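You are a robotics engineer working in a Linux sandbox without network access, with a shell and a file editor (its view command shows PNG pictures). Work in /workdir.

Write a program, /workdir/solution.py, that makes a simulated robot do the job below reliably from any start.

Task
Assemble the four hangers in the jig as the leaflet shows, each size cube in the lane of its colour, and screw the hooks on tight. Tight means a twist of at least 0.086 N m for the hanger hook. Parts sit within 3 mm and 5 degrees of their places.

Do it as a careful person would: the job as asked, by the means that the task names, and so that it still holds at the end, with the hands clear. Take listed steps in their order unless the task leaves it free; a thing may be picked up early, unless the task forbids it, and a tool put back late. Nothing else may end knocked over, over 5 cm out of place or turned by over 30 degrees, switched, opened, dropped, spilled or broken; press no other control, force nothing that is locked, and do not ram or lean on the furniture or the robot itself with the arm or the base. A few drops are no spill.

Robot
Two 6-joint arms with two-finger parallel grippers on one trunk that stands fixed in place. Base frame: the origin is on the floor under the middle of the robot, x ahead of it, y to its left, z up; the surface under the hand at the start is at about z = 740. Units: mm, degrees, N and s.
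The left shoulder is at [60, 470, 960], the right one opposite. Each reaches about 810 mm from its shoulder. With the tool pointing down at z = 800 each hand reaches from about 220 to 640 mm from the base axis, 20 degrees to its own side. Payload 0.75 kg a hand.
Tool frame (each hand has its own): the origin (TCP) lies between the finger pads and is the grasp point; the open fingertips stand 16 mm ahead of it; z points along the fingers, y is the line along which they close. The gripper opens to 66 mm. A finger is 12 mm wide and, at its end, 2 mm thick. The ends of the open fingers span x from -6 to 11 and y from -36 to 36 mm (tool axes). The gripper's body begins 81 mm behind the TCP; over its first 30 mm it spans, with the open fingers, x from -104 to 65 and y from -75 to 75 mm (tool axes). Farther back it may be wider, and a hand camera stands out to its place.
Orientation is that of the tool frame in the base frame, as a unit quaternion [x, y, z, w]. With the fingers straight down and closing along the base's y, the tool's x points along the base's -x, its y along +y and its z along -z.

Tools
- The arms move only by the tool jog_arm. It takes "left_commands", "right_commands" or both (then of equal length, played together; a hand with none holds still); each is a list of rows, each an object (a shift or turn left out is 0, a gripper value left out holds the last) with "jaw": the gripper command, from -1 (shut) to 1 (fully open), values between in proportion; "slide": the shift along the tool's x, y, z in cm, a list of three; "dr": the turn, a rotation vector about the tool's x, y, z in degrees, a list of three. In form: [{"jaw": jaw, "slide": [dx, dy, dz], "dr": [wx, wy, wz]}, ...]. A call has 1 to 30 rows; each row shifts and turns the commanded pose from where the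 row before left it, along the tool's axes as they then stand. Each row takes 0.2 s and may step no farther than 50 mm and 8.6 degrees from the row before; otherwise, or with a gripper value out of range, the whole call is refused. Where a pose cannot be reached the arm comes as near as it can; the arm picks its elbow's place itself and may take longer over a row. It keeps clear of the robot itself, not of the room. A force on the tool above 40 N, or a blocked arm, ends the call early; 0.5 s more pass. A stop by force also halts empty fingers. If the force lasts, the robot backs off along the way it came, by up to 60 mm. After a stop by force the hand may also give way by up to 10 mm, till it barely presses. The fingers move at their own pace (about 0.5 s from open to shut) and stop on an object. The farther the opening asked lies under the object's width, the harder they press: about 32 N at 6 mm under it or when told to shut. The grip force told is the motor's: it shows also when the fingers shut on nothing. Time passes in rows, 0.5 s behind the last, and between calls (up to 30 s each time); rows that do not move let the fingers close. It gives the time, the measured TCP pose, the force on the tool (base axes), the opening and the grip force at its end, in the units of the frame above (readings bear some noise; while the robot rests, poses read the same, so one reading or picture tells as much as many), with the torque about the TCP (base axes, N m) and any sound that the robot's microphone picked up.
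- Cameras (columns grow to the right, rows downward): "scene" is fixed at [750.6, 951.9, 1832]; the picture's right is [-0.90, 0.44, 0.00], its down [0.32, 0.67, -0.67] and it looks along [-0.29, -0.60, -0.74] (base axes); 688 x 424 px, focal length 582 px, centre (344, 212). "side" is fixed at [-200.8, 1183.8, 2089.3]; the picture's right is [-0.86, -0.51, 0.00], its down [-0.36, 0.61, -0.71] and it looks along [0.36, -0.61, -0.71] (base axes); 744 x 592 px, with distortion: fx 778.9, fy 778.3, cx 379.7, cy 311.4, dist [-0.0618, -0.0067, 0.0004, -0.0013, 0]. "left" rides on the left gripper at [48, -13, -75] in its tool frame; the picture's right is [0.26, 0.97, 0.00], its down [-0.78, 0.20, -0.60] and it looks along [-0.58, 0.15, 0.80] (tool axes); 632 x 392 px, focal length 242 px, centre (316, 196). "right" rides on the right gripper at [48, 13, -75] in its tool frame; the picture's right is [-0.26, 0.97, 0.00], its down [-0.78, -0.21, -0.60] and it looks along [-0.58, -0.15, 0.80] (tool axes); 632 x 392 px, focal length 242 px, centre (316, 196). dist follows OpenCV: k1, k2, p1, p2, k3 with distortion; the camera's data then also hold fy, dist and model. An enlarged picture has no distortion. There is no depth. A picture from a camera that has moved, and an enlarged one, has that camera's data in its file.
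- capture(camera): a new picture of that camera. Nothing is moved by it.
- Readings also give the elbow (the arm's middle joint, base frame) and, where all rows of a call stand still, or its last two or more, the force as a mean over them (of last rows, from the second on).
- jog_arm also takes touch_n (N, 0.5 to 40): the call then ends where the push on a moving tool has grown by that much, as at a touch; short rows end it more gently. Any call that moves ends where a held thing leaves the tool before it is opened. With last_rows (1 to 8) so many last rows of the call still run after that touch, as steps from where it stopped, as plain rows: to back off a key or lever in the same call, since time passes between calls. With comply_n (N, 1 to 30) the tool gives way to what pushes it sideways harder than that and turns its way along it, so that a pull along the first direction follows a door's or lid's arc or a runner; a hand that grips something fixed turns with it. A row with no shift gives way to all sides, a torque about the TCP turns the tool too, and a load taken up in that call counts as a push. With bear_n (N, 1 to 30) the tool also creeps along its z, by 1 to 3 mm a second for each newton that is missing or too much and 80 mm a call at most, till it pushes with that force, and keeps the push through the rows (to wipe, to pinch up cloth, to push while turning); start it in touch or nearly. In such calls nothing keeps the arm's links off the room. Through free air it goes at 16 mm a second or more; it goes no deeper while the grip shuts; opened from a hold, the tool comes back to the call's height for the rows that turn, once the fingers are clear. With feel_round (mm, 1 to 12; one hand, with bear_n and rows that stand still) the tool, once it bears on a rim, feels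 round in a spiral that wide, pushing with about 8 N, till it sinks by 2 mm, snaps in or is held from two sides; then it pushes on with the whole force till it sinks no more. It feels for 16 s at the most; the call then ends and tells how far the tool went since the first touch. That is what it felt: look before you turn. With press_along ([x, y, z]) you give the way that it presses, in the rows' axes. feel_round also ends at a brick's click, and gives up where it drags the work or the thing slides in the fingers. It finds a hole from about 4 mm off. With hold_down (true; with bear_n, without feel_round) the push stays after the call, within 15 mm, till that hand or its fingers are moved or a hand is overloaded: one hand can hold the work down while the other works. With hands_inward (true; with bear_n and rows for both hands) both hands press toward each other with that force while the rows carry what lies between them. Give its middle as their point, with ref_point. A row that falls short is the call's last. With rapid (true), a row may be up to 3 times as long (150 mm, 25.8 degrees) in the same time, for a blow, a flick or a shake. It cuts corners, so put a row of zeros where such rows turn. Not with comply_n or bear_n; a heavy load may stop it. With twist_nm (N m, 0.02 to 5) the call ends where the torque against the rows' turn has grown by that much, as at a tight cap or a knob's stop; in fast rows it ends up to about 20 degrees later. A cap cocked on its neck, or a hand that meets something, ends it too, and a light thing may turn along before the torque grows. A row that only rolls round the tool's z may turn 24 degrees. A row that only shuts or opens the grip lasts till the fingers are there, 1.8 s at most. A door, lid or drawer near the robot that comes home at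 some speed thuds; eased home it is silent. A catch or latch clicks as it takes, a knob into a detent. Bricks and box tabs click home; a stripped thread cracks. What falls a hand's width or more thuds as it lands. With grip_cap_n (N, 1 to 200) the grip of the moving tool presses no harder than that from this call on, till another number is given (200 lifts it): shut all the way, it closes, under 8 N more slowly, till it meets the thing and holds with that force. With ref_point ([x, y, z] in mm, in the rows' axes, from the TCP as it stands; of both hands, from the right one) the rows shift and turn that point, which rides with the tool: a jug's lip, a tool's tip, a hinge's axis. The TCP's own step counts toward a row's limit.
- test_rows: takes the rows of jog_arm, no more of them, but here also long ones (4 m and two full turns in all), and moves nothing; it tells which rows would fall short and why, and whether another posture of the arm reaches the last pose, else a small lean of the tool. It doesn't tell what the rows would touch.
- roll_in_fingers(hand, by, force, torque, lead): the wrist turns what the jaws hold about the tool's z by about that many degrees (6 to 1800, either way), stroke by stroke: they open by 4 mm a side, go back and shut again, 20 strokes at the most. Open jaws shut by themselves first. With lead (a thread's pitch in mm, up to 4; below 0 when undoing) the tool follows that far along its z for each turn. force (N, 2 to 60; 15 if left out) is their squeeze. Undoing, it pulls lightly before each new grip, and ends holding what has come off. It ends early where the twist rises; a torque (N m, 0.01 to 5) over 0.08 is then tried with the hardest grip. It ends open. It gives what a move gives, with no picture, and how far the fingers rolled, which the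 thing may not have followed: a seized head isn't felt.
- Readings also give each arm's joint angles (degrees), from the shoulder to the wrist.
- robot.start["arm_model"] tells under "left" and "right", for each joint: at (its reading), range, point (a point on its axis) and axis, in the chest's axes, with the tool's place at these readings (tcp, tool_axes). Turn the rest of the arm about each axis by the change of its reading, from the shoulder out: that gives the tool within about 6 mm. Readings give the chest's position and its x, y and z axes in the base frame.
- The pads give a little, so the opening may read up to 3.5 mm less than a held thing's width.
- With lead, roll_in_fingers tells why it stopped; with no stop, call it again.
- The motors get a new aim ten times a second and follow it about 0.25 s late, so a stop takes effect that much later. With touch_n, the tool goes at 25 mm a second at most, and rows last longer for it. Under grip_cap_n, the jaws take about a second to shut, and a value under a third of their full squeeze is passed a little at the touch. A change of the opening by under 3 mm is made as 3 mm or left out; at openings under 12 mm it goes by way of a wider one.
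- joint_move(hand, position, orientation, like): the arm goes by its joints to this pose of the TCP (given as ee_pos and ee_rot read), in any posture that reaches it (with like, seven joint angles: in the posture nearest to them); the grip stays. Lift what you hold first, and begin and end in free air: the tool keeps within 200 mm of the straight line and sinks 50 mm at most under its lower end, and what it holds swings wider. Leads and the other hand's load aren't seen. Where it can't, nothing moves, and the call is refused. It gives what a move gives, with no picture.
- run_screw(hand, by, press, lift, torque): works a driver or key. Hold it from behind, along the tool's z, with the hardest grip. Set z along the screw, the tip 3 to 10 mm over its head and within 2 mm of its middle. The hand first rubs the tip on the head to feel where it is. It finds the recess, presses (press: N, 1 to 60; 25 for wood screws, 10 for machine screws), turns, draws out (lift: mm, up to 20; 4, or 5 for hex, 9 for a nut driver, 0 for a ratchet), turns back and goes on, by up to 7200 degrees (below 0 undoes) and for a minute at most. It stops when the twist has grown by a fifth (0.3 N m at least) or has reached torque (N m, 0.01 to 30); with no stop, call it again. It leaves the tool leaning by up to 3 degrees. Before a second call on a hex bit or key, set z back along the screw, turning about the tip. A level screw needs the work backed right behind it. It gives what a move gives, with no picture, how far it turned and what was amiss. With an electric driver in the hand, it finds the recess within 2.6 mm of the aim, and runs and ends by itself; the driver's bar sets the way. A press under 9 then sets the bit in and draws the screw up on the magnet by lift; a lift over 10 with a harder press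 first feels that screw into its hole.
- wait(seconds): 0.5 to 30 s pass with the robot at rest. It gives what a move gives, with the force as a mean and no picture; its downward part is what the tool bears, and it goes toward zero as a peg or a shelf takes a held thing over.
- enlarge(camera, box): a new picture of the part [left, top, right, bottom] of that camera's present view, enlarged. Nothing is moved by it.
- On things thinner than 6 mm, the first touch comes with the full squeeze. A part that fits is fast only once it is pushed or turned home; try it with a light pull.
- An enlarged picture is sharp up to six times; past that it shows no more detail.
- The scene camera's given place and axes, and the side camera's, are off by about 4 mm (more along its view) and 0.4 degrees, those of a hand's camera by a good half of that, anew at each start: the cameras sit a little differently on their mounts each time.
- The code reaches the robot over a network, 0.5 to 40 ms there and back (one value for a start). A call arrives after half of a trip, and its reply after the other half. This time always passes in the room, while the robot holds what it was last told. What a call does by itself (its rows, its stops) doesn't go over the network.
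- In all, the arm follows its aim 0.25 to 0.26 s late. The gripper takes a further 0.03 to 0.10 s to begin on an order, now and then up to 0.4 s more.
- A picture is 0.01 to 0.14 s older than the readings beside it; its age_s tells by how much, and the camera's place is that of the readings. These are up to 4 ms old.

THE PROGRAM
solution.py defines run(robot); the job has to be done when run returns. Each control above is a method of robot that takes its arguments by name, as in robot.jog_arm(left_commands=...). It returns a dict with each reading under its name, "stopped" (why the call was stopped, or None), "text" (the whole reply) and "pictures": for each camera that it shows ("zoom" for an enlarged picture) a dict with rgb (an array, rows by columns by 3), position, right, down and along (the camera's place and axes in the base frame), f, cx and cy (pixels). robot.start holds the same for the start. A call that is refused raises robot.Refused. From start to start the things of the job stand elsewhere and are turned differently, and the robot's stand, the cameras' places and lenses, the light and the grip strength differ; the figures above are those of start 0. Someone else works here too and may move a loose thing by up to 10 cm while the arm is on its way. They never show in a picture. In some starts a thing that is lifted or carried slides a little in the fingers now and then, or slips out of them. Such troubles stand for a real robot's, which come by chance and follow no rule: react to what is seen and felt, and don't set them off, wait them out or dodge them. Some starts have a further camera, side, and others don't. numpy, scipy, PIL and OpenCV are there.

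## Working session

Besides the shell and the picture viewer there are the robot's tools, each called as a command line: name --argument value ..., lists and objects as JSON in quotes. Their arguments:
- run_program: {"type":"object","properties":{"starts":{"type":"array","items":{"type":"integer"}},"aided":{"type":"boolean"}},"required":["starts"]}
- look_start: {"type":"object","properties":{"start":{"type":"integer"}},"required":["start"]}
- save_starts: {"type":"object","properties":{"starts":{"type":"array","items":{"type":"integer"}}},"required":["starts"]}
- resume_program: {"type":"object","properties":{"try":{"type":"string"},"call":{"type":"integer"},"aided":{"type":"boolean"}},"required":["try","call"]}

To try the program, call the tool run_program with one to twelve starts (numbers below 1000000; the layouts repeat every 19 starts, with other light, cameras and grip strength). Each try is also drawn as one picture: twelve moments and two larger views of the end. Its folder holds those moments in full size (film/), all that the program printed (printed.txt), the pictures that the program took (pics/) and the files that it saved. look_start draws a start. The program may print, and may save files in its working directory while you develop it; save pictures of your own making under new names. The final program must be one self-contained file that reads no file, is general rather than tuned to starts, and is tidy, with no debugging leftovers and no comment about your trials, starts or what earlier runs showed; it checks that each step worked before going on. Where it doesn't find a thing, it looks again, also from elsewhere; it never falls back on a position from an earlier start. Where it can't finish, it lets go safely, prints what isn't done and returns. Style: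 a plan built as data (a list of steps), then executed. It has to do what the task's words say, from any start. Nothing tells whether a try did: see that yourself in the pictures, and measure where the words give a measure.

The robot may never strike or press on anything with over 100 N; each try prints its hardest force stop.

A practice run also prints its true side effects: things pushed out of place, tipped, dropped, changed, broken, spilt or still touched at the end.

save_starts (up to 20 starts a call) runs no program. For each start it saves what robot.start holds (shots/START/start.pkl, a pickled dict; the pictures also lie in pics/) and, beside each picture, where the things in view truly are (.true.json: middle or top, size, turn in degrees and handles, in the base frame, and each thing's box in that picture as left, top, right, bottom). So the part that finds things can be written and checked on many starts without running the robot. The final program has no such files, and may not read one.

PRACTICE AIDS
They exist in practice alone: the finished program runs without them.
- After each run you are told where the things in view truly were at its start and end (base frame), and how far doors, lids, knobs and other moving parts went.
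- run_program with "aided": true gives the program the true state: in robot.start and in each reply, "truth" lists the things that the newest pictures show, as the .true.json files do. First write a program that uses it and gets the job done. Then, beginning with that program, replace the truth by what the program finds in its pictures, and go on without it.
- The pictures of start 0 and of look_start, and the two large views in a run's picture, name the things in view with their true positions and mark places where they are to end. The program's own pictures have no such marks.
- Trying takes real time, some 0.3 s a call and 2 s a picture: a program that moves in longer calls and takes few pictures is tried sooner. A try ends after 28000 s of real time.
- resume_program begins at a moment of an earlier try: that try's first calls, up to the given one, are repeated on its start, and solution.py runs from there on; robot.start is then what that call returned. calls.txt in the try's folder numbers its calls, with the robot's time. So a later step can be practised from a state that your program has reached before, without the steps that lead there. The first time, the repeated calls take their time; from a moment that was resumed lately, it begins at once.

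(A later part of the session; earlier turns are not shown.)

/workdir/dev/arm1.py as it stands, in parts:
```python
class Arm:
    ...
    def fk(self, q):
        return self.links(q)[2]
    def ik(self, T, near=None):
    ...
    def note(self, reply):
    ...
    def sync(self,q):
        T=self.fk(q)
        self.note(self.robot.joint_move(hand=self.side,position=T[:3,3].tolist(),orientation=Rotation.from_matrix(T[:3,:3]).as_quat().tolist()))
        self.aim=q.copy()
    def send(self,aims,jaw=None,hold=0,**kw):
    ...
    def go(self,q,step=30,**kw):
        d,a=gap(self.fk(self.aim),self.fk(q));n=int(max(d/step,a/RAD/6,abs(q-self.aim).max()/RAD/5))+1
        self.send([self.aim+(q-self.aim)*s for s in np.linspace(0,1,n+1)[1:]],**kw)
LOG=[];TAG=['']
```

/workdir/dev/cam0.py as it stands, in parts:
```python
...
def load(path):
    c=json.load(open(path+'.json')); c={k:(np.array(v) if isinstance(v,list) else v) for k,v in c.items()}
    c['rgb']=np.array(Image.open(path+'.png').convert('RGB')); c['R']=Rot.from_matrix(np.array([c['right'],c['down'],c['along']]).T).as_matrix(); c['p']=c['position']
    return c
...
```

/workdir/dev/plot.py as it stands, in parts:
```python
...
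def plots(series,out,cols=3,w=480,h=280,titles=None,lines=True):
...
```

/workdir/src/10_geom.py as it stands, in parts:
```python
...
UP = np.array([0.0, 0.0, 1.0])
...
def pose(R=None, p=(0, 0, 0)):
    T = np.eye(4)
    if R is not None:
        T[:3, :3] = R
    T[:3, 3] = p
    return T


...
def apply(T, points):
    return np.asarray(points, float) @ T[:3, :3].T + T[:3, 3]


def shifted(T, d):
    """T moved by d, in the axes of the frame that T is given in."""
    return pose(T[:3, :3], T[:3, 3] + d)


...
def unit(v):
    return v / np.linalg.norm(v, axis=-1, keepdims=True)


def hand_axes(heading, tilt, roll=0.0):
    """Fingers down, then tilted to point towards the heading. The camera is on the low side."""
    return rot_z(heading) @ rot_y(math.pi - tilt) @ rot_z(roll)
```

View /tmp/p.png

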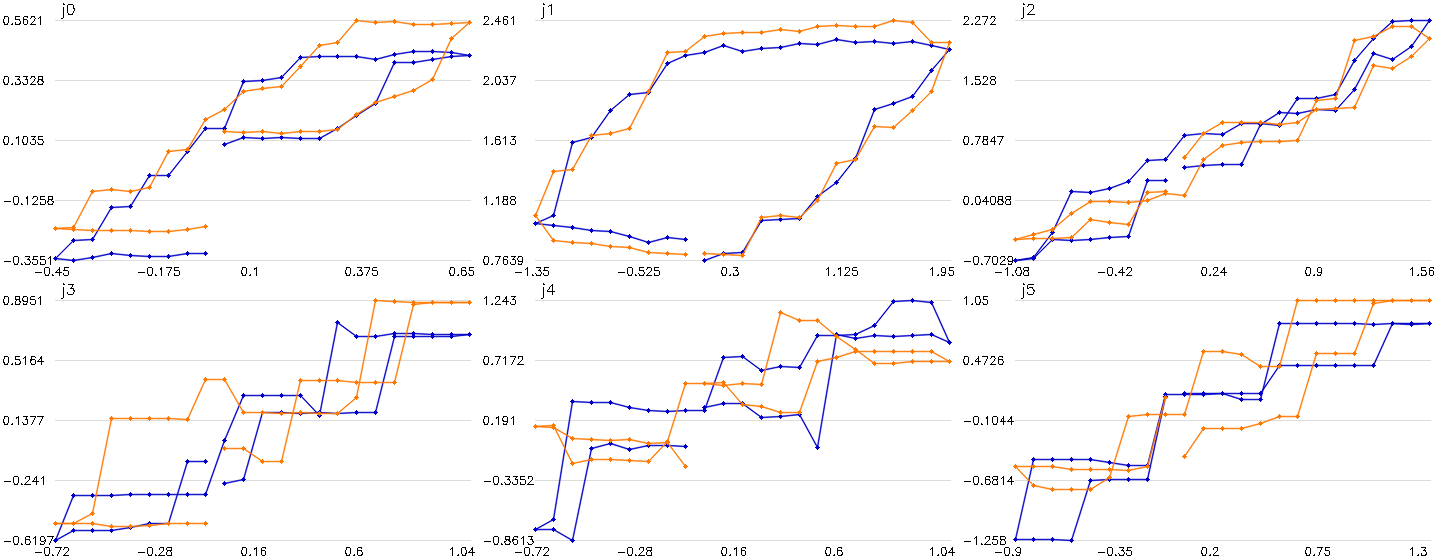

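View /workdir/start0/pics/000_scene.png

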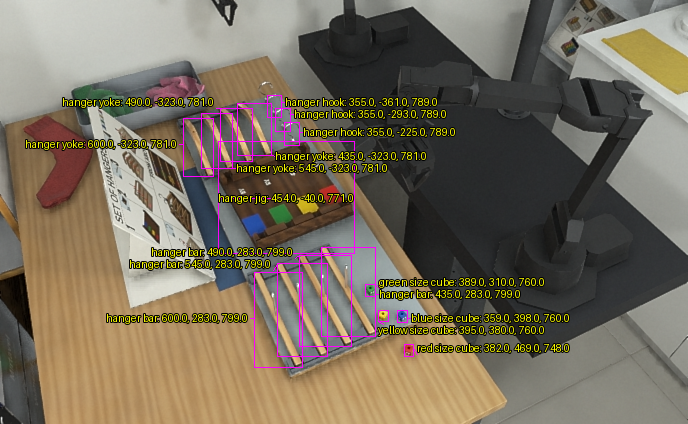

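```bash
cd /workdir; cat > /tmp/an5.py <<'E'
import pickle,sys,numpy as np
RAD=np.pi/180
np.set_printoptions(precision=2,suppress=True,linewidth=190)
L=pickle.load(open(f'runs/005_start3/log.pkl','rb'))
print(L[0][2]/RAD)
for j in (5,4,2):
    r=[l for l in L if l[1]=='j%d'%j]
    a0=r[0][2];p0=np.array(r[0][5]['left_ee_pos'])
    print('j',j)
    for l in r[:36]:
        print('%.2f'%((l[2][j]-a0[j])/RAD),(l[3]-a0)/RAD,np.array(l[5]['left_ee_pos'])-p0,l[5]['left_ft_force'],l[5]['left_moment'])
E
python3 /tmp/an5.py
```

```text
[44.02 47.15 50.   -3.74 42.98  5.78]
j 5
0.00 [ 0.    1.15  0.4  -0.03  0.04  0.15] [0. 0. 0.] [0.0, 1.5, -0.5] [-0.02, -0.02, 0.01]
0.10 [ 0.    1.14  0.44 -0.04 -0.1   0.15] [ 0.2 -0.2  0.1] [2.7, -1.7, 0.2] [0.06, 0.04, 0.01]
0.20 [ 0.    1.15  0.44 -0.04 -0.1   0.15] [ 0.2 -0.2  0. ] [2.1, -1.8, 0.1] [0.03, 0.02, 0.05]
0.30 [ 0.01  1.15  0.46 -0.04 -0.1   0.15] [ 0.1 -0.2 -0.1] [1.6, -1.9, -0.5] [0.04, 0.0, 0.02]
0.40 [ 0.    1.15  0.47 -0.04 -0.09  0.15] [ 0.1 -0.1 -0.2] [1.9, -1.6, 0.9] [0.11, 0.02, -0.01]
0.50 [-0.    1.14  0.5   0.03  0.03  0.42] [-0.3  0.2 -0.6] [-0.6, 1.2, -0.2] [-0.05, -0.05, 0.0]
0.60 [-0.01  1.14  0.49  0.03  0.02  0.42] [-0.2  0.2 -0.5] [-1.3, 1.1, -0.2] [0.0, -0.07, 0.0]
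0.70 [-0.01  1.14  0.49  0.03  0.02  0.42] [-0.2  0.2 -0.5] [-1.0, 0.6, -0.5] [-0.03, -0.06, -0.01]
0.80 [-0.01  1.14  0.45  0.03  0.08  0.42] [-0.2  0.2 -0.4] [-1.3, -0.7, -0.5] [-0.05, -0.05, -0.02]
0.90 [-0.01  1.14  0.45  0.03  0.08  0.42] [-0.2  0.2 -0.4] [-1.3, 0.8, -0.4] [-0.03, -0.06, 0.0]
1.00 [-0.01  1.14  0.45  0.03  0.08  0.42] [-0.2  0.2 -0.4] [-1.3, 1.2, -0.8] [-0.05, -0.07, -0.02]
1.10 [-0.01  1.16  0.33  0.04  0.45  0.82] [-0.6  0.7 -0.5] [-3.1, 2.9, -0.7] [-0.03, -0.07, -0.01]
1.20 [-0.02  1.17  0.29  0.04  0.5   0.82] [-0.5  0.7 -0.4] [-1.8, 3.1, -0.4] [-0.05, -0.03, 0.03]
1.30 [-0.01  1.16  0.27  0.04  0.5   0.82] [-0.5  0.6 -0.2] [-2.5, 3.1, -1.5] [-0.01, -0.06, -0.02]
1.20 [-0.02  1.18  0.22  0.04  0.52  0.82] [-0.4  0.6 -0.1] [-3.3, 2.3, 0.1] [-0.02, -0.07, -0.01]
1.10 [-0.01  1.18  0.21  0.04  0.52  0.82] [-0.4  0.5  0. ] [-2.1, 1.1, -0.2] [0.01, 0.0, -0.01]
1.00 [-0.01  1.18  0.22  0.03  0.5   0.82] [-0.4  0.5  0. ] [-1.2, 1.3, 0.7] [0.01, -0.05, 0.02]
0.90 [0.01 1.17 0.2  0.03 0.5  0.82] [-0.5  0.3  0.2] [0.1, 1.3, -0.3] [0.05, 0.05, 0.0]
0.80 [0.   1.18 0.19 0.03 0.49 0.82] [-0.4  0.3  0.2] [-0.3, 0.8, -1.2] [0.01, 0.01, 0.02]
0.70 [0.   1.18 0.19 0.03 0.49 0.82] [-0.4  0.3  0.2] [0.1, 0.2, 0.1] [0.01, 0.02, 0.01]
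0.60 [0.   1.18 0.19 0.03 0.49 0.82] [-0.4  0.3  0.2] [-0.3, 0.0, 0.6] [0.05, -0.04, 0.03]
0.50 [0.01 1.19 0.18 0.03 0.48 0.82] [-0.4  0.2  0.2] [0.4, 0.4, -1.1] [0.04, 0.03, -0.01]
0.40 [-0.01  1.19  0.18  0.52  0.47  0.09] [-1.  -0.5  0.2] [0.0, -0.4, 0.3] [0.07, 0.0, -0.03]
0.30 [-0.01  1.18  0.2   0.53  0.41  0.09] [-1.  -0.6  0.2] [1.4, -0.2, 0.2] [0.07, 0.01, -0.01]
0.20 [ 0.    1.17  0.2  -0.04  0.42  0.15] [-0.2  0.3  0.4] [0.8, -1.7, -0.3] [0.01, 0.02, 0.0]
0.10 [-0.01  1.17  0.2   0.07  0.43  0.14] [-0.3  0.2  0.4] [-0.6, 1.1, -0.1] [0.0, 0.0, 0.01]
-0.00 [-0.01  1.17  0.2   0.07  0.43  0.14] [-0.3  0.2  0.4] [-1.2, 0.9, -0.6] [-0.01, 0.02, -0.01]
-0.10 [-0.01  1.17  0.2   0.07  0.43  0.14] [-0.3  0.2  0.4] [-0.4, -1.1, 0.4] [0.09, -0.03, 0.0]
-0.20 [-0.01  1.18  0.2   0.54  0.41 -0.54] [-1.  -0.6  0.3] [-0.8, -0.2, 0.3] [0.04, 0.02, 0.0]
-0.30 [-0.02  1.17  0.2   0.57  0.4  -0.54] [-1.  -0.6  0.3] [1.2, -1.0, 0.0] [0.03, 0.03, -0.01]
-0.40 [-0.01  1.15  0.23 -0.06  0.42 -0.51] [-0.1  0.6  0.4] [-0.7, -1.7, 0.2] [0.02, 0.03, 0.01]
-0.50 [-0.01  1.15  0.24  0.03  0.36 -0.48] [-0.2  0.3  0.5] [1.1, -1.8, 0.1] [0.08, 0.06, 0.04]
-0.60 [-0.02  1.13  0.29  0.03  0.33 -0.48] [-0.2  0.4  0.4] [1.4, -1.7, 0.3] [0.03, 0.04, 0.0]
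-0.70 [-0.01  1.13  0.3   0.03  0.34 -0.48] [-0.3  0.4  0.3] [0.7, -1.6, 0.8] [0.08, 0.03, 0.01]
-0.80 [-0.01  1.14  0.3   0.03  0.33 -0.48] [-0.3  0.4  0.2] [1.1, -1.9, 0.2] [0.09, 0.01, 0.02]
-0.90 [-0.02  1.17  0.3   0.27  0.51 -1.26] [-0.9  0.4 -0.5] [-1.2, 1.2, 0.1] [0.04, -0.04, 0.02]
j 4
0.00 [-0.01  1.14  0.44 -0.04  0.3  -0.07] [0. 0. 0.] [-0.8, 0.9, -0.7] [-0.02, 0.0, -0.02]
0.08 [-0.    1.16  0.39 -0.04  0.33 -0.07] [ 0.  -0.1  0.1] [-2.3, 1.0, -0.7] [-0.04, -0.06, -0.01]
0.16 [-0.    1.15  0.39 -0.04  0.34 -0.07] [ 0.  -0.1  0.2] [-1.1, 1.1, 0.2] [-0.05, -0.08, -0.02]
0.24 [-0.01  1.13  0.53 -0.02  0.21 -0.14] [-0.1  0.  -0.4] [2.4, -2.2, 0.7] [0.06, 0.05, -0.02]
0.32 [-0.01  1.13  0.55 -0.02  0.23 -0.14] [-0.2  0.1 -0.5] [2.8, -1.2, 0.1] [0.05, -0.01, -0.01]
0.40 [-0.01  1.14  0.55 -0.01  0.24 -0.14] [-0.2  0.1 -0.6] [2.7, -1.3, 1.1] [0.04, 0.0, 0.01]
0.48 [-0.    1.11  0.86 -0.02 -0.05 -0.16] [-0.5  0.2 -1.9] [3.4, -1.9, 0.9] [0.04, 0.06, 0.0]
0.56 [ 0.02  1.13  0.66  0.16  0.94 -0.06] [-2.4  1.2 -2.9] [-2.7, 3.3, -0.7] [-0.03, -0.04, 0.0]
0.64 [ 0.02  1.12  0.66  0.17  0.91 -0.07] [-2.3  1.2 -2.7] [-3.4, 2.3, 0.2] [-0.02, -0.07, 0.0]
0.72 [ 0.02  1.14  0.61  0.17  0.94 -0.07] [-2.3  1.1 -2.6] [-2.5, 2.7, -0.8] [-0.03, -0.01, -0.02]
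0.80 [ 0.02  1.14  0.59  0.17  0.93 -0.07] [-2.2  1.  -2.4] [-2.7, 1.8, -0.9] [-0.01, -0.09, 0.0]
0.88 [ 0.01  1.13  0.58  0.16  0.94 -0.08] [-2.1  1.1 -2.2] [-0.5, 0.2, -0.7] [0.02, 0.02, 0.0]
0.96 [ 0.01  1.12  0.57  0.16  0.94 -0.08] [-2.1  1.1 -2.1] [0.3, 0.0, -0.5] [0.04, -0.02, 0.04]
1.04 [ 0.01  1.12  0.58  0.15  0.87 -0.11] [-1.9  1.1 -2. ] [-1.0, 0.8, -0.1] [-0.05, -0.03, 0.02]
0.96 [ 0.01  1.13  0.54  0.05  1.22 -0.09] [-2.3  1.8 -2.6] [-2.1, 2.1, 0.7] [-0.1, -0.04, -0.04]
0.88 [ 0.01  1.14  0.51  0.04  1.24 -0.09] [-2.3  1.8 -2.5] [-1.8, 2.6, -0.8] [-0.07, -0.07, 0.01]
0.80 [ 0.01  1.14  0.48  0.04  1.23 -0.09] [-2.2  1.7 -2.3] [-2.0, 1.5, 0.1] [-0.08, -0.01, 0.02]
0.72 [ 0.    1.14  0.35  0.26  1.02 -0.1 ] [-1.7  0.6 -0.9] [0.2, -0.1, 0.5] [0.05, 0.01, 0.0]
0.64 [ 0.01  1.14  0.38  0.26  0.94 -0.06] [-1.7  0.5 -0.9] [0.8, -1.1, 0.2] [0.04, 0.02, -0.01]
0.56 [ 0.    1.14  0.38  0.29  0.93 -0.06] [-1.7  0.5 -0.9] [1.4, -0.9, 0.1] [0.06, 0.02, 0.01]
0.48 [ 0.    1.14  0.38  0.29  0.93 -0.06] [-1.7  0.5 -0.9] [-1.6, 1.7, -1.1] [-0.01, -0.05, -0.01]
0.40 [-0.02  1.13  0.38 -0.13  0.65  0.02] [-0.3  0.8 -0.1] [1.3, -0.5, 1.1] [0.01, 0.09, 0.0]
0.32 [-0.01  1.13  0.37 -0.15  0.66  0.05] [-0.3  0.8 -0.1] [2.0, -1.0, 0.3] [0.05, 0.06, -0.03]
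0.24 [-0.01  1.12  0.42 -0.16  0.62  0.02] [-0.3  0.8 -0.2] [1.6, -1.3, -0.1] [0.01, 0.04, -0.03]
0.16 [-0.01  1.14  0.27 -0.15  0.74  0.05] [-0.2  0.7  0.3] [-4.0, 3.1, -1.6] [-0.07, -0.04, 0.0]
0.08 [-0.01  1.14  0.26 -0.15  0.74  0.05] [-0.2  0.6  0.4] [-2.4, 2.9, -0.3] [-0.07, -0.03, 0.0]
0.00 [-0.01  1.12  0.28  0.03  0.27  0.01] [ 0.3 -0.6  1.5] [1.2, -0.7, 0.2] [0.07, 0.05, 0.03]
-0.08 [-0.01  1.12  0.28  0.03  0.27  0.01] [ 0.3 -0.6  1.5] [0.0, 0.4, -0.1] [-0.04, 0.02, -0.03]
-0.16 [-0.01  1.13  0.27  0.03  0.26  0.01] [ 0.4 -0.6  1.5] [-0.7, 0.5, -0.3] [-0.03, -0.03, -0.01]
-0.24 [-0.01  1.12  0.28  0.03  0.27  0.01] [ 0.3 -0.6  1.5] [-1.8, 2.1, -0.6] [-0.09, -0.07, 0.02]
-0.32 [-0.01  1.14  0.23  0.03  0.3   0.01] [ 0.4 -0.6  1.6] [-1.7, 1.8, -0.1] [-0.07, -0.05, 0.0]
-0.40 [-0.    1.15  0.18  0.03  0.35  0.01] [ 0.4 -0.7  1.7] [-1.7, 1.3, -0.4] [-0.03, -0.02, -0.03]
-0.48 [-0.    1.15  0.18  0.03  0.35  0.01] [ 0.4 -0.7  1.7] [-1.2, 1.1, -0.6] [-0.02, 0.01, 0.03]
-0.56 [-0.    1.14  0.18  0.03  0.35  0.01] [ 0.4 -0.7  1.8] [-0.8, 1.3, 0.3] [0.0, -0.02, 0.01]
-0.64 [ 0.    1.14  0.36 -0.15 -0.68  0.21] [ 2.1 -2.1  2.7] [3.2, -1.5, 0.6] [0.03, 0.06, 0.01]
-0.72 [ 0.    1.13  0.46 -0.15 -0.77  0.21] [ 2.  -2.   2.3] [1.8, -2.8, 0.7] [0.06, 0.05, -0.03]
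j 2
0.00 [-0.06  1.06  0.44 -0.23 -0.15  0.25] [0. 0. 0.] [2.1, -1.5, -0.1] [0.06, 0.05, 0.0]
0.12 [-0.06  1.03  0.47 -0.14  0.22  0.25] [-0.9  0.7 -0.6] [-1.3, 1.5, -1.0] [0.0, -0.01, 0.0]
0.24 [-0.06  1.03  0.48 -0.14  0.22  0.25] [-1.   0.7 -0.7] [0.9, -0.5, 0.0] [0.03, 0.01, 0.02]
0.36 [-0.06  1.04  0.48 -0.14  0.22  0.25] [-1.   0.7 -0.8] [1.7, -1.0, 0.6] [0.02, 0.06, 0.01]
0.48 [-0.05  1.02  0.98 -0.14 -0.17  0.23] [-1.6  1.1 -3.4] [1.4, -2.8, 0.8] [0.06, 0.05, -0.02]
0.60 [-0.06  1.04  1.12 -0.11  0.15  0.24] [-2.6  2.1 -5.3] [-2.0, 0.4, 0.1] [-0.04, -0.06, 0.01]
0.72 [-0.06  1.04  1.11 -0.11  0.22  0.24] [-2.7  2.2 -5.4] [0.2, 0.9, -0.2] [0.04, 0.01, 0.02]
0.84 [-0.05  1.02  1.16 -0.11  0.19  0.24] [-2.8  2.2 -5.5] [0.8, -1.3, 0.7] [0.08, 0.03, 0.0]
0.96 [-0.04  1.03  1.15 -0.15  0.21  0.03] [-2.8  2.2 -5.6] [1.5, -1.1, -0.2] [-0.01, 0.01, 0.0]
1.08 [-0.04  1.03  1.41 -0.11  0.09 -0.06] [-3.3  2.5 -7.2] [2.5, -1.8, 0.8] [0.07, 0.06, 0.01]
1.20 [-0.04  1.03  1.85 -0.05  0.1  -0.1 ] [ -4.6   3.6 -10.5] [-1.3, 1.6, 0.0] [-0.03, -0.04, -0.03]
1.32 [-0.02  1.04  1.79 -0.06  0.3  -0.07] [ -5.    3.7 -10.5] [0.5, 0.0, -0.2] [0.01, 0.03, 0.0]
1.44 [-0.04  1.02  1.94 -0.01 -0.03 -0.06] [ -4.7   3.5 -10.8] [2.2, -2.6, 0.7] [0.08, 0.08, 0.02]
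1.56 [-0.04  1.03  2.27 -0.03 -0.36 -0.06] [ -4.9   3.7 -12.5] [1.1, -1.4, 0.4] [0.02, 0.03, 0.0]
1.44 [-0.04  1.03  2.27 -0.05 -0.36  0.01] [ -4.9   3.7 -12.5] [1.0, -0.3, 0.0] [-0.06, -0.03, 0.0]
1.32 [-0.04  1.03  2.26 -0.05 -0.29  0.01] [ -5.    3.8 -12.6] [0.3, 0.9, -1.0] [-0.06, 0.0, -0.05]
1.20 [-0.04  1.03  2.04 -0.06  0.17  0.02] [ -5.3   4.2 -12. ] [-2.5, 3.5, -0.5] [-0.05, -0.04, 0.0]
1.08 [-0.03  1.05  1.77 -0.06  0.39  0.01] [ -5.    3.9 -10.7] [-2.1, 2.7, -1.2] [-0.04, -0.02, -0.01]
0.96 [-0.02  1.07  1.35 -0.13  0.56  0.02] [-4.2  3.2 -8.3] [-2.8, 4.1, -0.6] [-0.03, -0.05, 0.0]
0.84 [-0.01  1.04  1.3   0.08  0.51  0.03] [-4.4  2.6 -7.5] [-0.4, 0.9, -0.1] [0.06, 0.03, 0.0]
0.72 [-0.02  1.05  1.3   0.13  0.33  0.01] [-4.1  2.2 -7.2] [-0.5, 1.2, -0.1] [0.04, -0.03, -0.01]
0.60 [-0.03  1.11  0.96  0.22  0.52  0.02] [-3.7  1.7 -5.8] [-2.5, 3.0, 0.1] [-0.04, -0.08, -0.02]
0.48 [-0.03  1.07  0.99 -0.17  0.3   0.04] [-2.6  1.9 -5.1] [0.4, -1.0, -0.4] [0.06, 0.04, 0.02]
0.36 [-0.01  1.07  0.99 -0.25  0.28  0.16] [-2.6  1.8 -5. ] [-2.4, 1.9, -0.2] [-0.05, 0.01, 0.01]
0.24 [-0.01  1.11  0.86 -0.25  0.43  0.13] [-2.6  1.9 -4.8] [-3.1, 3.9, -1.0] [-0.06, -0.06, 0.01]
0.12 [-0.01  1.08  0.86 -0.04  0.44  0.13] [-3.   1.6 -4.5] [-3.2, 2.3, -1.1] [0.02, 0.0, 0.01]
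0.00 [-0.02  1.08  0.84  0.02  0.43  0.11] [-2.9  1.5 -4.3] [-2.1, 1.7, -1.3] [0.04, -0.02, 0.03]
-0.12 [-0.02  1.1   0.55 -0.06  0.32  0.11] [-1.8  0.7 -2.2] [-0.3, 0.6, 0.6] [0.01, 0.06, 0.01]
-0.24 [-0.03  1.1   0.54 -0.06  0.32  0.11] [-1.7  0.7 -2.1] [-1.2, 1.1, -0.2] [-0.03, 0.05, 0.03]
-0.36 [ 0.    1.08  0.27 -0.14  0.46  0.12] [-1.5  0.2 -0.3] [-3.0, 2.6, -0.2] [-0.02, -0.07, 0.01]
-0.48 [ 0.01  1.08  0.19 -0.14  0.57  0.12] [-1.5  0.2  0.1] [-2.1, 1.7, -0.6] [-0.04, -0.08, -0.01]
-0.60 [ 0.    1.13  0.14 -0.22  0.4   0.17] [-0.9 -0.1  0.3] [-2.0, 1.7, 0.2] [0.05, 0.05, -0.02]
-0.72 [ 0.    1.12  0.15 -0.22  0.34  0.17] [-0.8 -0.2  0.5] [-0.9, 2.1, 0.3] [0.01, 0.06, 0.03]
-0.84 [-0.02  1.14 -0.36 -0.27  0.42  0.21] [ 0.6 -1.   3.8] [-3.1, 2.7, -0.5] [-0.03, -0.05, 0.02]
-0.96 [-0.01  1.16 -0.67 -0.26  0.69  0.21] [ 0.8 -1.3  5.2] [-3.4, 3.0, -0.2] [-0.03, -0.05, -0.01]
-1.08 [ 0.01  1.14 -0.7  -0.05  0.52  0.21] [ 0.6 -2.2  6. ] [-1.3, 0.3, -0.7] [0.08, 0.03, -0.02]
```

```bash
cd /workdir; cat src/10_geom.py dev/arm1.py > solution.py; cat >> solution.py <<'E'
import pickle
def run(robot):
    L=Arm(robot,'left');R=Arm(robot,'right')
    R.sync(R.ik(pose(hand_axes(0,0),[330,-480,1100])))
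    q0=L.ik(pose(hand_axes(-40*RAD,40*RAD),[560,0,930]))
    L.sync(q0)
    e=np.eye(6)*RAD
    TAG[0]='empty'
    for i in range(16): L.send([],hold=1)
    TAG[0]='tiny'
    for i in range(24): L.send([L.aim+e[5]*0.002])
    TAG[0]='wait'
    for i in range(10):
        L.note(robot.wait(seconds=1));LOG.append(('left','wait',L.aim.copy(),L.q.copy(),L.res,{k:v for k,v in L.reply.items() if k not in('pictures','text','truth')}))
    TAG[0]='jig5'
    for i in range(16): L.send([L.aim+e[5]*3,L.aim])
    TAG[0]='slow'
    for s in [1]*8+[-1]*8: L.send([L.aim+e[4]*s*.05*k for k in range(1,9)])
    TAG[0]='cart'
    for d in [(1,0,0)]*8+[(-1,0,0)]*8+[(0,1,0)]*8+[(0,-1,0)]*8+[(0,0,-1)]*8:
        T=L.fk(L.aim);L.send([L.ik(shifted(T,np.array(d)*k*.5)) for k in range(1,5)])
    pickle.dump(LOG,open('log.pkl','wb'))
E
```

```text
(no output)
```

run_program --starts '[3]'

```text
start 3: the program ran to its end; ended at 149 s after 124 calls; force stops 0; side effects: none; picture: runs/006_start3/film.png
truly, at the start (base frame, mm): hanger jig middle [465.0, -20.0, 771.0], turned -90.0 degrees; hanger bar middle [435.0, 283.0, 799.0], turned -90.0 degrees; hanger yoke middle [435.0, -323.0, 781.0], turned -90.0 degrees; red size cube middle [299.0, 451.0, 748.0], turned -131.0 degrees; hanger bar middle [490.0, 283.0, 799.0], turned -90.0 degrees; hanger yoke middle [490.0, -323.0, 781.0], turned -90.0 degrees; yellow size cube middle [356.0, 475.0, 748.0], turned -117.0 degrees; hanger bar middle [545.0, 283.0, 799.0], turned -90.0 degrees; hanger yoke middle [545.0, -323.0, 781.0], turned -90.0 degrees; green size cube middle [287.0, 287.0, 748.0], turned 88.0 degrees; hanger bar middle [600.0, 283.0, 799.0], turned -90.0 degrees; hanger yoke middle [600.0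, -323.0, 781.0], turned -90.0 degrees; blue size cube middle [281.0, 396.0, 748.0], turned 84.0 degrees; hanger hook middle [355.0, -225.0, 789.0], turned 0.0 degrees; hanger hook middle [355.0, -293.0, 789.0], turned 0.0 degrees; hanger hook middle [355.0, -361.0, 789.0], turned 0.0 degrees
truly, at the end (base frame, mm): hanger jig middle [465.0, -20.0, 771.0], turned -90.0 degrees; hanger bar middle [435.0, 283.0, 799.0], turned -90.0 degrees; hanger yoke middle [435.0, -323.0, 781.0], turned -90.0 degrees; red size cube middle [299.0, 451.0, 748.0], turned -131.0 degrees; hanger bar middle [490.0, 283.0, 799.0], turned -90.0 degrees; hanger yoke middle [490.0, -323.0, 781.0], turned -90.0 degrees; yellow size cube middle [356.0, 475.0, 748.0], turned -117.0 degrees; hanger bar middle [545.0, 283.0, 799.0], turned -90.0 degrees; hanger yoke middle [545.0, -323.0, 781.0], turned -90.0 degrees; green size cube middle [287.0, 287.0, 748.0], turned 88.0 degrees; hanger bar middle [600.0, 283.0, 799.0], turned -90.0 degrees; hanger yoke middle [600.0, -323.0, 781.0], turned -90.0 degrees; blue size cube middle [281.0, 396.0, 748.0], turned 84.0 degrees; hanger hook middle [355.0, -225.0, 789.0], turned 0.0 degrees; hanger hook middle [355.0, -293.0, 789.0], turned 0.0 degrees; hanger hook middle [355.0, -361.0, 789.0], turned 0.0 degrees
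```

```bash
cd /workdir; cat > /tmp/an6.py <<'E'
import pickle,sys,numpy as np
sys.path.insert(0,'dev')
from plot import plots
RAD=np.pi/180
L=pickle.load(open(f'runs/006_start3/log.pkl','rb'))
d=np.array([l[3]-l[2] for l in L])/RAD
F=np.array([l[5]['left_ft_force'] for l in L]);M=np.array([l[5]['left_moment'] for l in L])
P=np.array([l[5]['left_ee_pos'] for l in L])
tags=[l[1] for l in L];print([(t,tags.index(t)) for t in dict.fromkeys(tags)])
plots([[d[:,0],d[:,1],d[:,2]],[d[:,3],d[:,4],d[:,5]],list(F.T),list((P-P[0]).T)],'/tmp/p.png',cols=2,w=760,h=330,titles=['q012','q345','F','P'])
print(L[20][5].keys())
E
python3 /tmp/an6.py
```

```text
[('empty', 0), ('tiny', 16), ('wait', 40), ('jig5', 50), ('slow', 66), ('cart', 82)]
dict_keys(['stopped', 't', 'left_ee_pos', 'left_ee_rot', 'left_ft_force', 'left_mean force', 'left_moment', 'left_finger_gap', 'left_gripper_force', 'left_joint angles', 'left_elbow', 'right_ee_pos', 'right_ee_rot', 'right_ft_force', 'right_mean force', 'right_moment', 'right_finger_gap', 'right_gripper_force', 'right_joint angles', 'right_elbow', "left joints allow a turn about the tool's z of", 'chest position', 'chest axes'])
```

View /tmp/p.png

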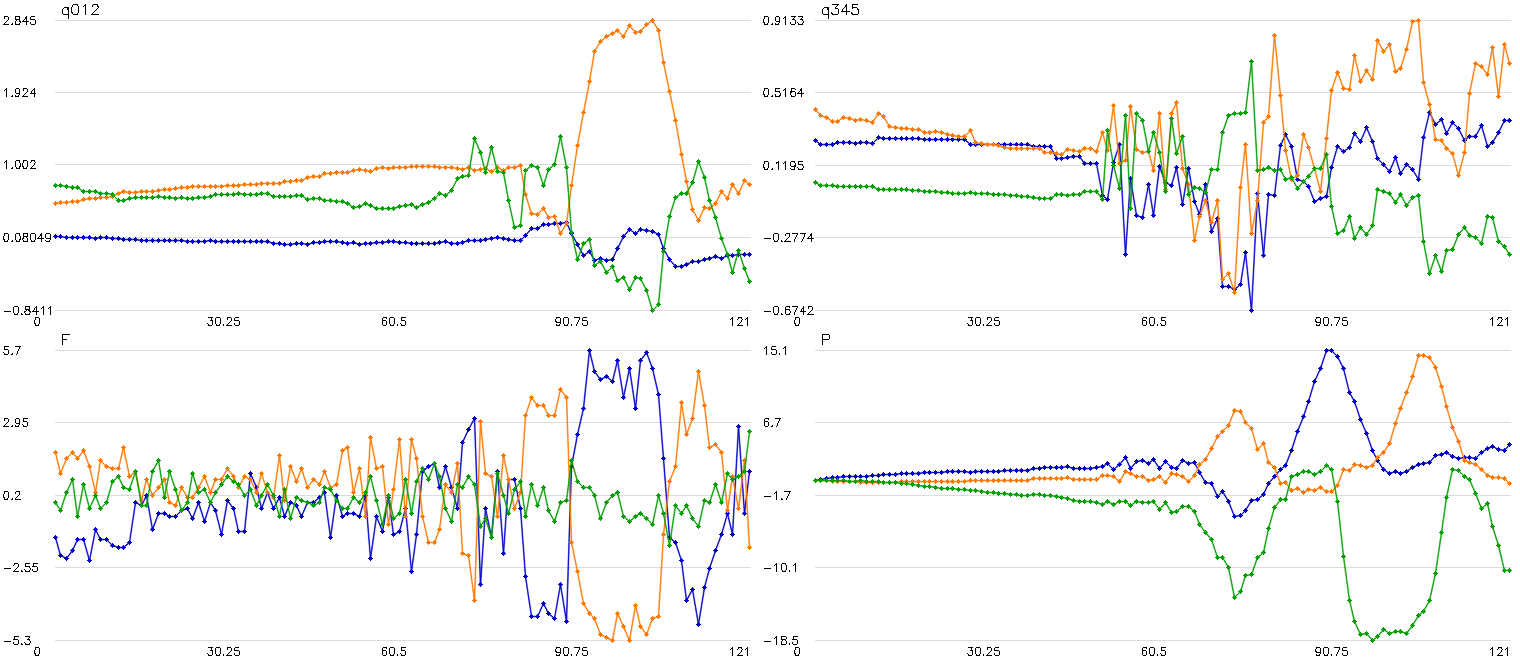

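```bash
cd /workdir; cat src/10_geom.py dev/arm1.py > solution.py; cat >> solution.py <<'E'
import pickle
def run(robot):
    L=Arm(robot,'left');R=Arm(robot,'right')
    R.sync(R.ik(pose(hand_axes(0,0),[330,-480,1100])))
    rng=np.random.default_rng(2)
    first=True
    n=0
    while n<26:
        r=rng.uniform(250,750);tilt=rng.uniform(0,80);z=rng.uniform(880,980)
        T=pose(hand_axes(rng.uniform(-50,50)*RAD,tilt*RAD,rng.uniform(-60,60)*RAD),[60+r,450,z])
        q=L.ik(T)
        if q is None or q[2]<28*RAD or q[2]>140*RAD or abs(q[4])<15*RAD or abs(q[3])>100*RAD or q[4]>115*RAD or q[1]<-40*RAD: continue
        n+=1
        if first: L.sync(q);first=False
        TAG[0]='go';s=rng.choice([-1,1],6);d=s*np.array([1,3.6,2.2,1.5,1.5,1.5])*RAD
        L.go(q-d)
        TAG[0]=tuple(s);L.send([q-d*k for k in np.linspace(1,0,7)[1:]])
        TAG[0]='go';L.send([q+d*k for k in (.5,1)])
        TAG[0]=tuple(-s);L.send([q+d*k for k in np.linspace(1,0,7)[1:]])
    pickle.dump(LOG,open('log.pkl','wb'))
    c=robot.start['pictures']['scene'];cp=np.array(c['position']);P=np.array([480,330,1050.])
    v=unit(P-cp);shots=[]
    for name in 'yx':
        best=None
        for a in range(0,360,10):
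            e1=unit(np.cross(v,UP));z=math.cos(a*RAD)*e1+math.sin(a*RAD)*np.cross(v,e1)
            for sg in(1,-1):
                Rm=np.c_[np.cross(sg*v,z),sg*v,z] if name=='y' else np.c_[sg*v,np.cross(z,sg*v),z]
                q=L.ik(pose(Rm,P))
                if q is None or (q<L.limits[:,0]+.1).any() or (q>L.limits[:,1]-.1).any() or abs(q[4])<.3: continue
                cost=abs(q[3])+abs(q[5])*.5+z[2]
                if best is None or cost<best[0]: best=(cost,q)
        TAG[0]='show';L.go(best[1])
        for jaw in (1,-1):
            L.send([L.aim],jaw=jaw,hold=3)
            T=L.fk(L.q);X=apply(T,[0,0,-60])-cp;u=c['cx']+c['f']*(X@c['right'])/(X@c['along']);w=c['cy']+c['f']*(X@c['down'])/(X@c['along'])
            H,W=c['rgb'].shape[:2];k=4.5
            shots.append((T,robot.enlarge(camera='scene',box=[u-W/2/k,w-H/2/k,u+W/2/k,w+H/2/k])['pictures']['zoom'],robot.capture(camera='left')['pictures']['left'],L.reply['left_finger_gap']))
    pickle.dump(shots,open('shots.pkl','wb'))
E
```

```text
(no output)
```

run_program --starts '[3,22]'

```text
start 3: the program ran to its end; ended at 276 s after 130 calls; force stops 0; side effects: none; picture: runs/007_start3/film.png
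truly, at the start (base frame, mm): hanger jig middle [465.0, -20.0, 771.0], turned -90.0 degrees; hanger bar middle [435.0, 283.0, 799.0], turned -90.0 degrees; hanger yoke middle [435.0, -323.0, 781.0], turned -90.0 degrees; red size cube middle [299.0, 451.0, 748.0], turned -131.0 degrees; hanger bar middle [490.0, 283.0, 799.0], turned -90.0 degrees; hanger yoke middle [490.0, -323.0, 781.0], turned -90.0 degrees; yellow size cube middle [356.0, 475.0, 748.0], turned -117.0 degrees; hanger bar middle [545.0, 283.0, 799.0], turned -90.0 degrees; hanger yoke middle [545.0, -323.0, 781.0], turned -90.0 degrees; green size cube middle [287.0, 287.0, 748.0], turned 88.0 degrees; hanger bar middle [600.0, 283.0, 799.0], turned -90.0 degrees; hanger yoke middle [600.0, -323.0, 781.0], turned -90.0 degrees; blue size cube middle [281.0, 396.0, 748.0], turned 84.0 degrees; hanger hook middle [355.0, -225.0, 789.0], turned 0.0 degrees; hanger hook middle [355.0, -293.0, 789.0], turned 0.0 degrees; hanger hook middle [355.0, -361.0, 789.0], turned 0.0 degrees
truly, at the end (base frame, mm): hanger jig middle [465.0, -20.0, 771.0], turned -90.0 degrees; hanger bar middle [435.0, 283.0, 799.0], turned -90.0 degrees; hanger yoke middle [435.0, -323.0, 781.0], turned -90.0 degrees; red size cube middle [299.0, 451.0, 748.0], turned -131.0 degrees; hanger bar middle [490.0, 283.0, 799.0], turned -90.0 degrees; hanger yoke middle [490.0, -323.0, 781.0], turned -90.0 degrees; yellow size cube middle [356.0, 475.0, 748.0], turned -117.0 degrees; hanger bar middle [545.0, 283.0, 799.0], turned -90.0 degrees; hanger yoke middle [545.0, -323.0, 781.0], turned -90.0 degrees; green size cube middle [287.0, 287.0, 748.0], turned 88.0 degrees; hanger bar middle [600.0, 283.0, 799.0], turned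 -90.0 degrees; hanger yoke middle [600.0, -323.0, 781.0], turned -90.0 degrees; blue size cube middle [281.0, 396.0, 748.0], turned 84.0 degrees; hanger hook middle [355.0, -225.0, 789.0], turned 0.0 degrees; hanger hook middle [355.0, -293.0, 789.0], turned 0.0 degrees; hanger hook middle [355.0, -361.0, 789.0], turned 0.0 degrees

start 22: the program ran to its end; ended at 279 s after 130 calls; force stops 0; side effects: none; picture: runs/007_start22/film.png
truly, at the start (base frame, mm): hanger jig middle [465.0, -20.0, 771.0], turned -90.0 degrees; hanger bar middle [435.0, 283.0, 799.0], turned -90.0 degrees; hanger yoke middle [435.0, -323.0, 781.0], turned -90.0 degrees; red size cube middle [299.0, 451.0, 748.0], turned -131.0 degrees; hanger bar middle [490.0, 283.0, 799.0], turned -90.0 degrees; hanger yoke middle [490.0, -323.0, 781.0], turned -90.0 degrees; yellow size cube middle [356.0, 475.0, 748.0], turned -117.0 degrees; hanger bar middle [545.0, 283.0, 799.0], turned -90.0 degrees; hanger yoke middle [545.0, -323.0, 781.0], turned -90.0 degrees; green size cube middle [287.0, 287.0, 748.0], turned 88.0 degrees; hanger bar middle [600.0, 283.0, 799.0], turned -90.0 degrees; hanger yoke middle [600.0, -323.0, 781.0], turned -90.0 degrees; blue size cube middle [281.0, 396.0, 748.0], turned 84.0 degrees; hanger hook middle [355.0, -225.0, 789.0], turned 0.0 degrees; hanger hook middle [355.0, -293.0, 789.0], turned 0.0 degrees; hanger hook middle [355.0, -361.0, 789.0], turned 0.0 degrees
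truly, at the end (base frame, mm): hanger jig middle [465.0, -20.0, 771.0], turned -90.0 degrees; hanger bar middle [435.0, 283.0, 799.0], turned -90.0 degrees; hanger yoke middle [435.0, -323.0, 781.0], turned -90.0 degrees; red size cube middle [299.0, 451.0, 748.0], turned -131.0 degrees; hanger bar middle [490.0, 283.0, 799.0], turned -90.0 degrees; hanger yoke middle [490.0, -323.0, 781.0], turned -90.0 degrees; yellow size cube middle [356.0, 475.0, 748.0], turned -117.0 degrees; hanger bar middle [545.0, 283.0, 799.0], turned -90.0 degrees; hanger yoke middle [545.0, -323.0, 781.0], turned -90.0 degrees; green size cube middle [287.0, 287.0, 748.0], turned 88.0 degrees; hanger bar middle [600.0, 283.0, 799.0], turned -90.0 degrees; hanger yoke middle [600.0, -323.0, 781.0], turned -90.0 degrees; blue size cube middle [281.0, 396.0, 748.0], turned 84.0 degrees; hanger hook middle [355.0, -225.0, 789.0], turned 0.0 degrees; hanger hook middle [355.0, -293.0, 789.0], turned 0.0 degrees; hanger hook middle [355.0, -361.0, 789.0], turned 0.0 degrees
```

```bash
cd /workdir; cat > /tmp/an7.py <<'E'
import pickle,sys,numpy as np,cv2
sys.path.insert(0,'dev')
from plot import plots
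RAD=np.pi/180
np.set_printoptions(precision=3,suppress=True,linewidth=170)
ser=[[] for _ in range(6)]
for st in (3,22):
    L=[l for l in pickle.load(open(f'runs/007_start{st}/log.pkl','rb')) if isinstance(l[1],tuple)]
    Q=np.array([l[2] for l in L]);S=np.array([l[1] for l in L]);D=np.array([l[3]-l[2] for l in L])/RAD
    a=np.sin(Q[:,1]+11.23*RAD);b=np.sin(Q[:,1]+Q[:,2]);c=np.cos(Q[:,1]+Q[:,2])*np.cos(Q[:,3])*np.sin(Q[:,4])+b*np.cos(Q[:,4])
    h3=-np.cos(Q[:,1]+Q[:,2])*0+b*np.sin(Q[:,3])*np.sin(Q[:,4]);h4=b*np.cos(Q[:,3])*np.cos(Q[:,4])+np.cos(Q[:,1]+Q[:,2])*np.sin(Q[:,4])
    X=[np.c_[a*0+1],np.c_[a*0+1,a,b,c],np.c_[a*0+1,b,c],np.c_[a*0+1,h3],np.c_[a*0+1,h4],np.c_[a*0+1]]
    for j in range(6):
        A=np.c_[X[j],X[j]*-S[:,j:j+1]];x=np.linalg.lstsq(A,D[:,j],rcond=None)[0];print(st,j,x,'res',(A@x-D[:,j]).std().round(3))
        g=[Q[:,1],a+.55*b+.1*c,b+.2*c,h3,h4,Q[:,5]][j]
        for s in (1,-1): ser[j].append((g[S[:,j]==s],D[S[:,j]==s,j]))
plots(ser,'/tmp/p.png',lines=False,titles=range(6))
sh=pickle.load(open('runs/007_start3/shots.pkl','rb'))
ims=[]
for T,z,h,g in sh:
    ims.append(cv2.cvtColor((255*(z['rgb']/255)**.6).astype(np.uint8),cv2.COLOR_RGB2BGR));X=T[:3,3]-z['position'];print(g,'mm/px',(X@z['along'])/z['f'])
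cv2.imwrite('/tmp/f.png',np.vstack([np.hstack(ims[:2]),np.hstack(ims[2:])]))
E
python3 /tmp/an7.py
```

```text
3 0 [0.274 0.185] res 0.408
3 1 [ 0.289  0.147  2.033 -1.26  -0.096  0.214  0.755  0.218] res 1.196
3 2 [ 1.3   -1.458  0.748  0.277  0.323 -0.41 ] res 0.568
3 3 [-0.18  -7.208  0.095  0.283] res 2.521
3 4 [0.578 1.998 0.145 0.016] res 1.892
3 5 [-0.39   0.025] res 3.753
22 0 [0.276 0.163] res 0.501
22 1 [ 1.737  0.3    0.854 -1.804 -0.298  0.367  1.03  -0.121] res 1.577
22 2 [ 2.725 -2.642  0.133  0.421 -0.012 -0.254] res 0.592
22 3 [-0.154 -7.821  0.037  0.218] res 2.784
22 4 [ 0.512  2.372  0.118 -0.015] res 1.976
22 5 [-0.497  0.02 ] res 3.977
65.9 mm/px 0.31126229868610106
0.0 mm/px 0.31132798661145866
65.9 mm/px 0.31163649348924843
0.0 mm/px 0.31142543644213905
```

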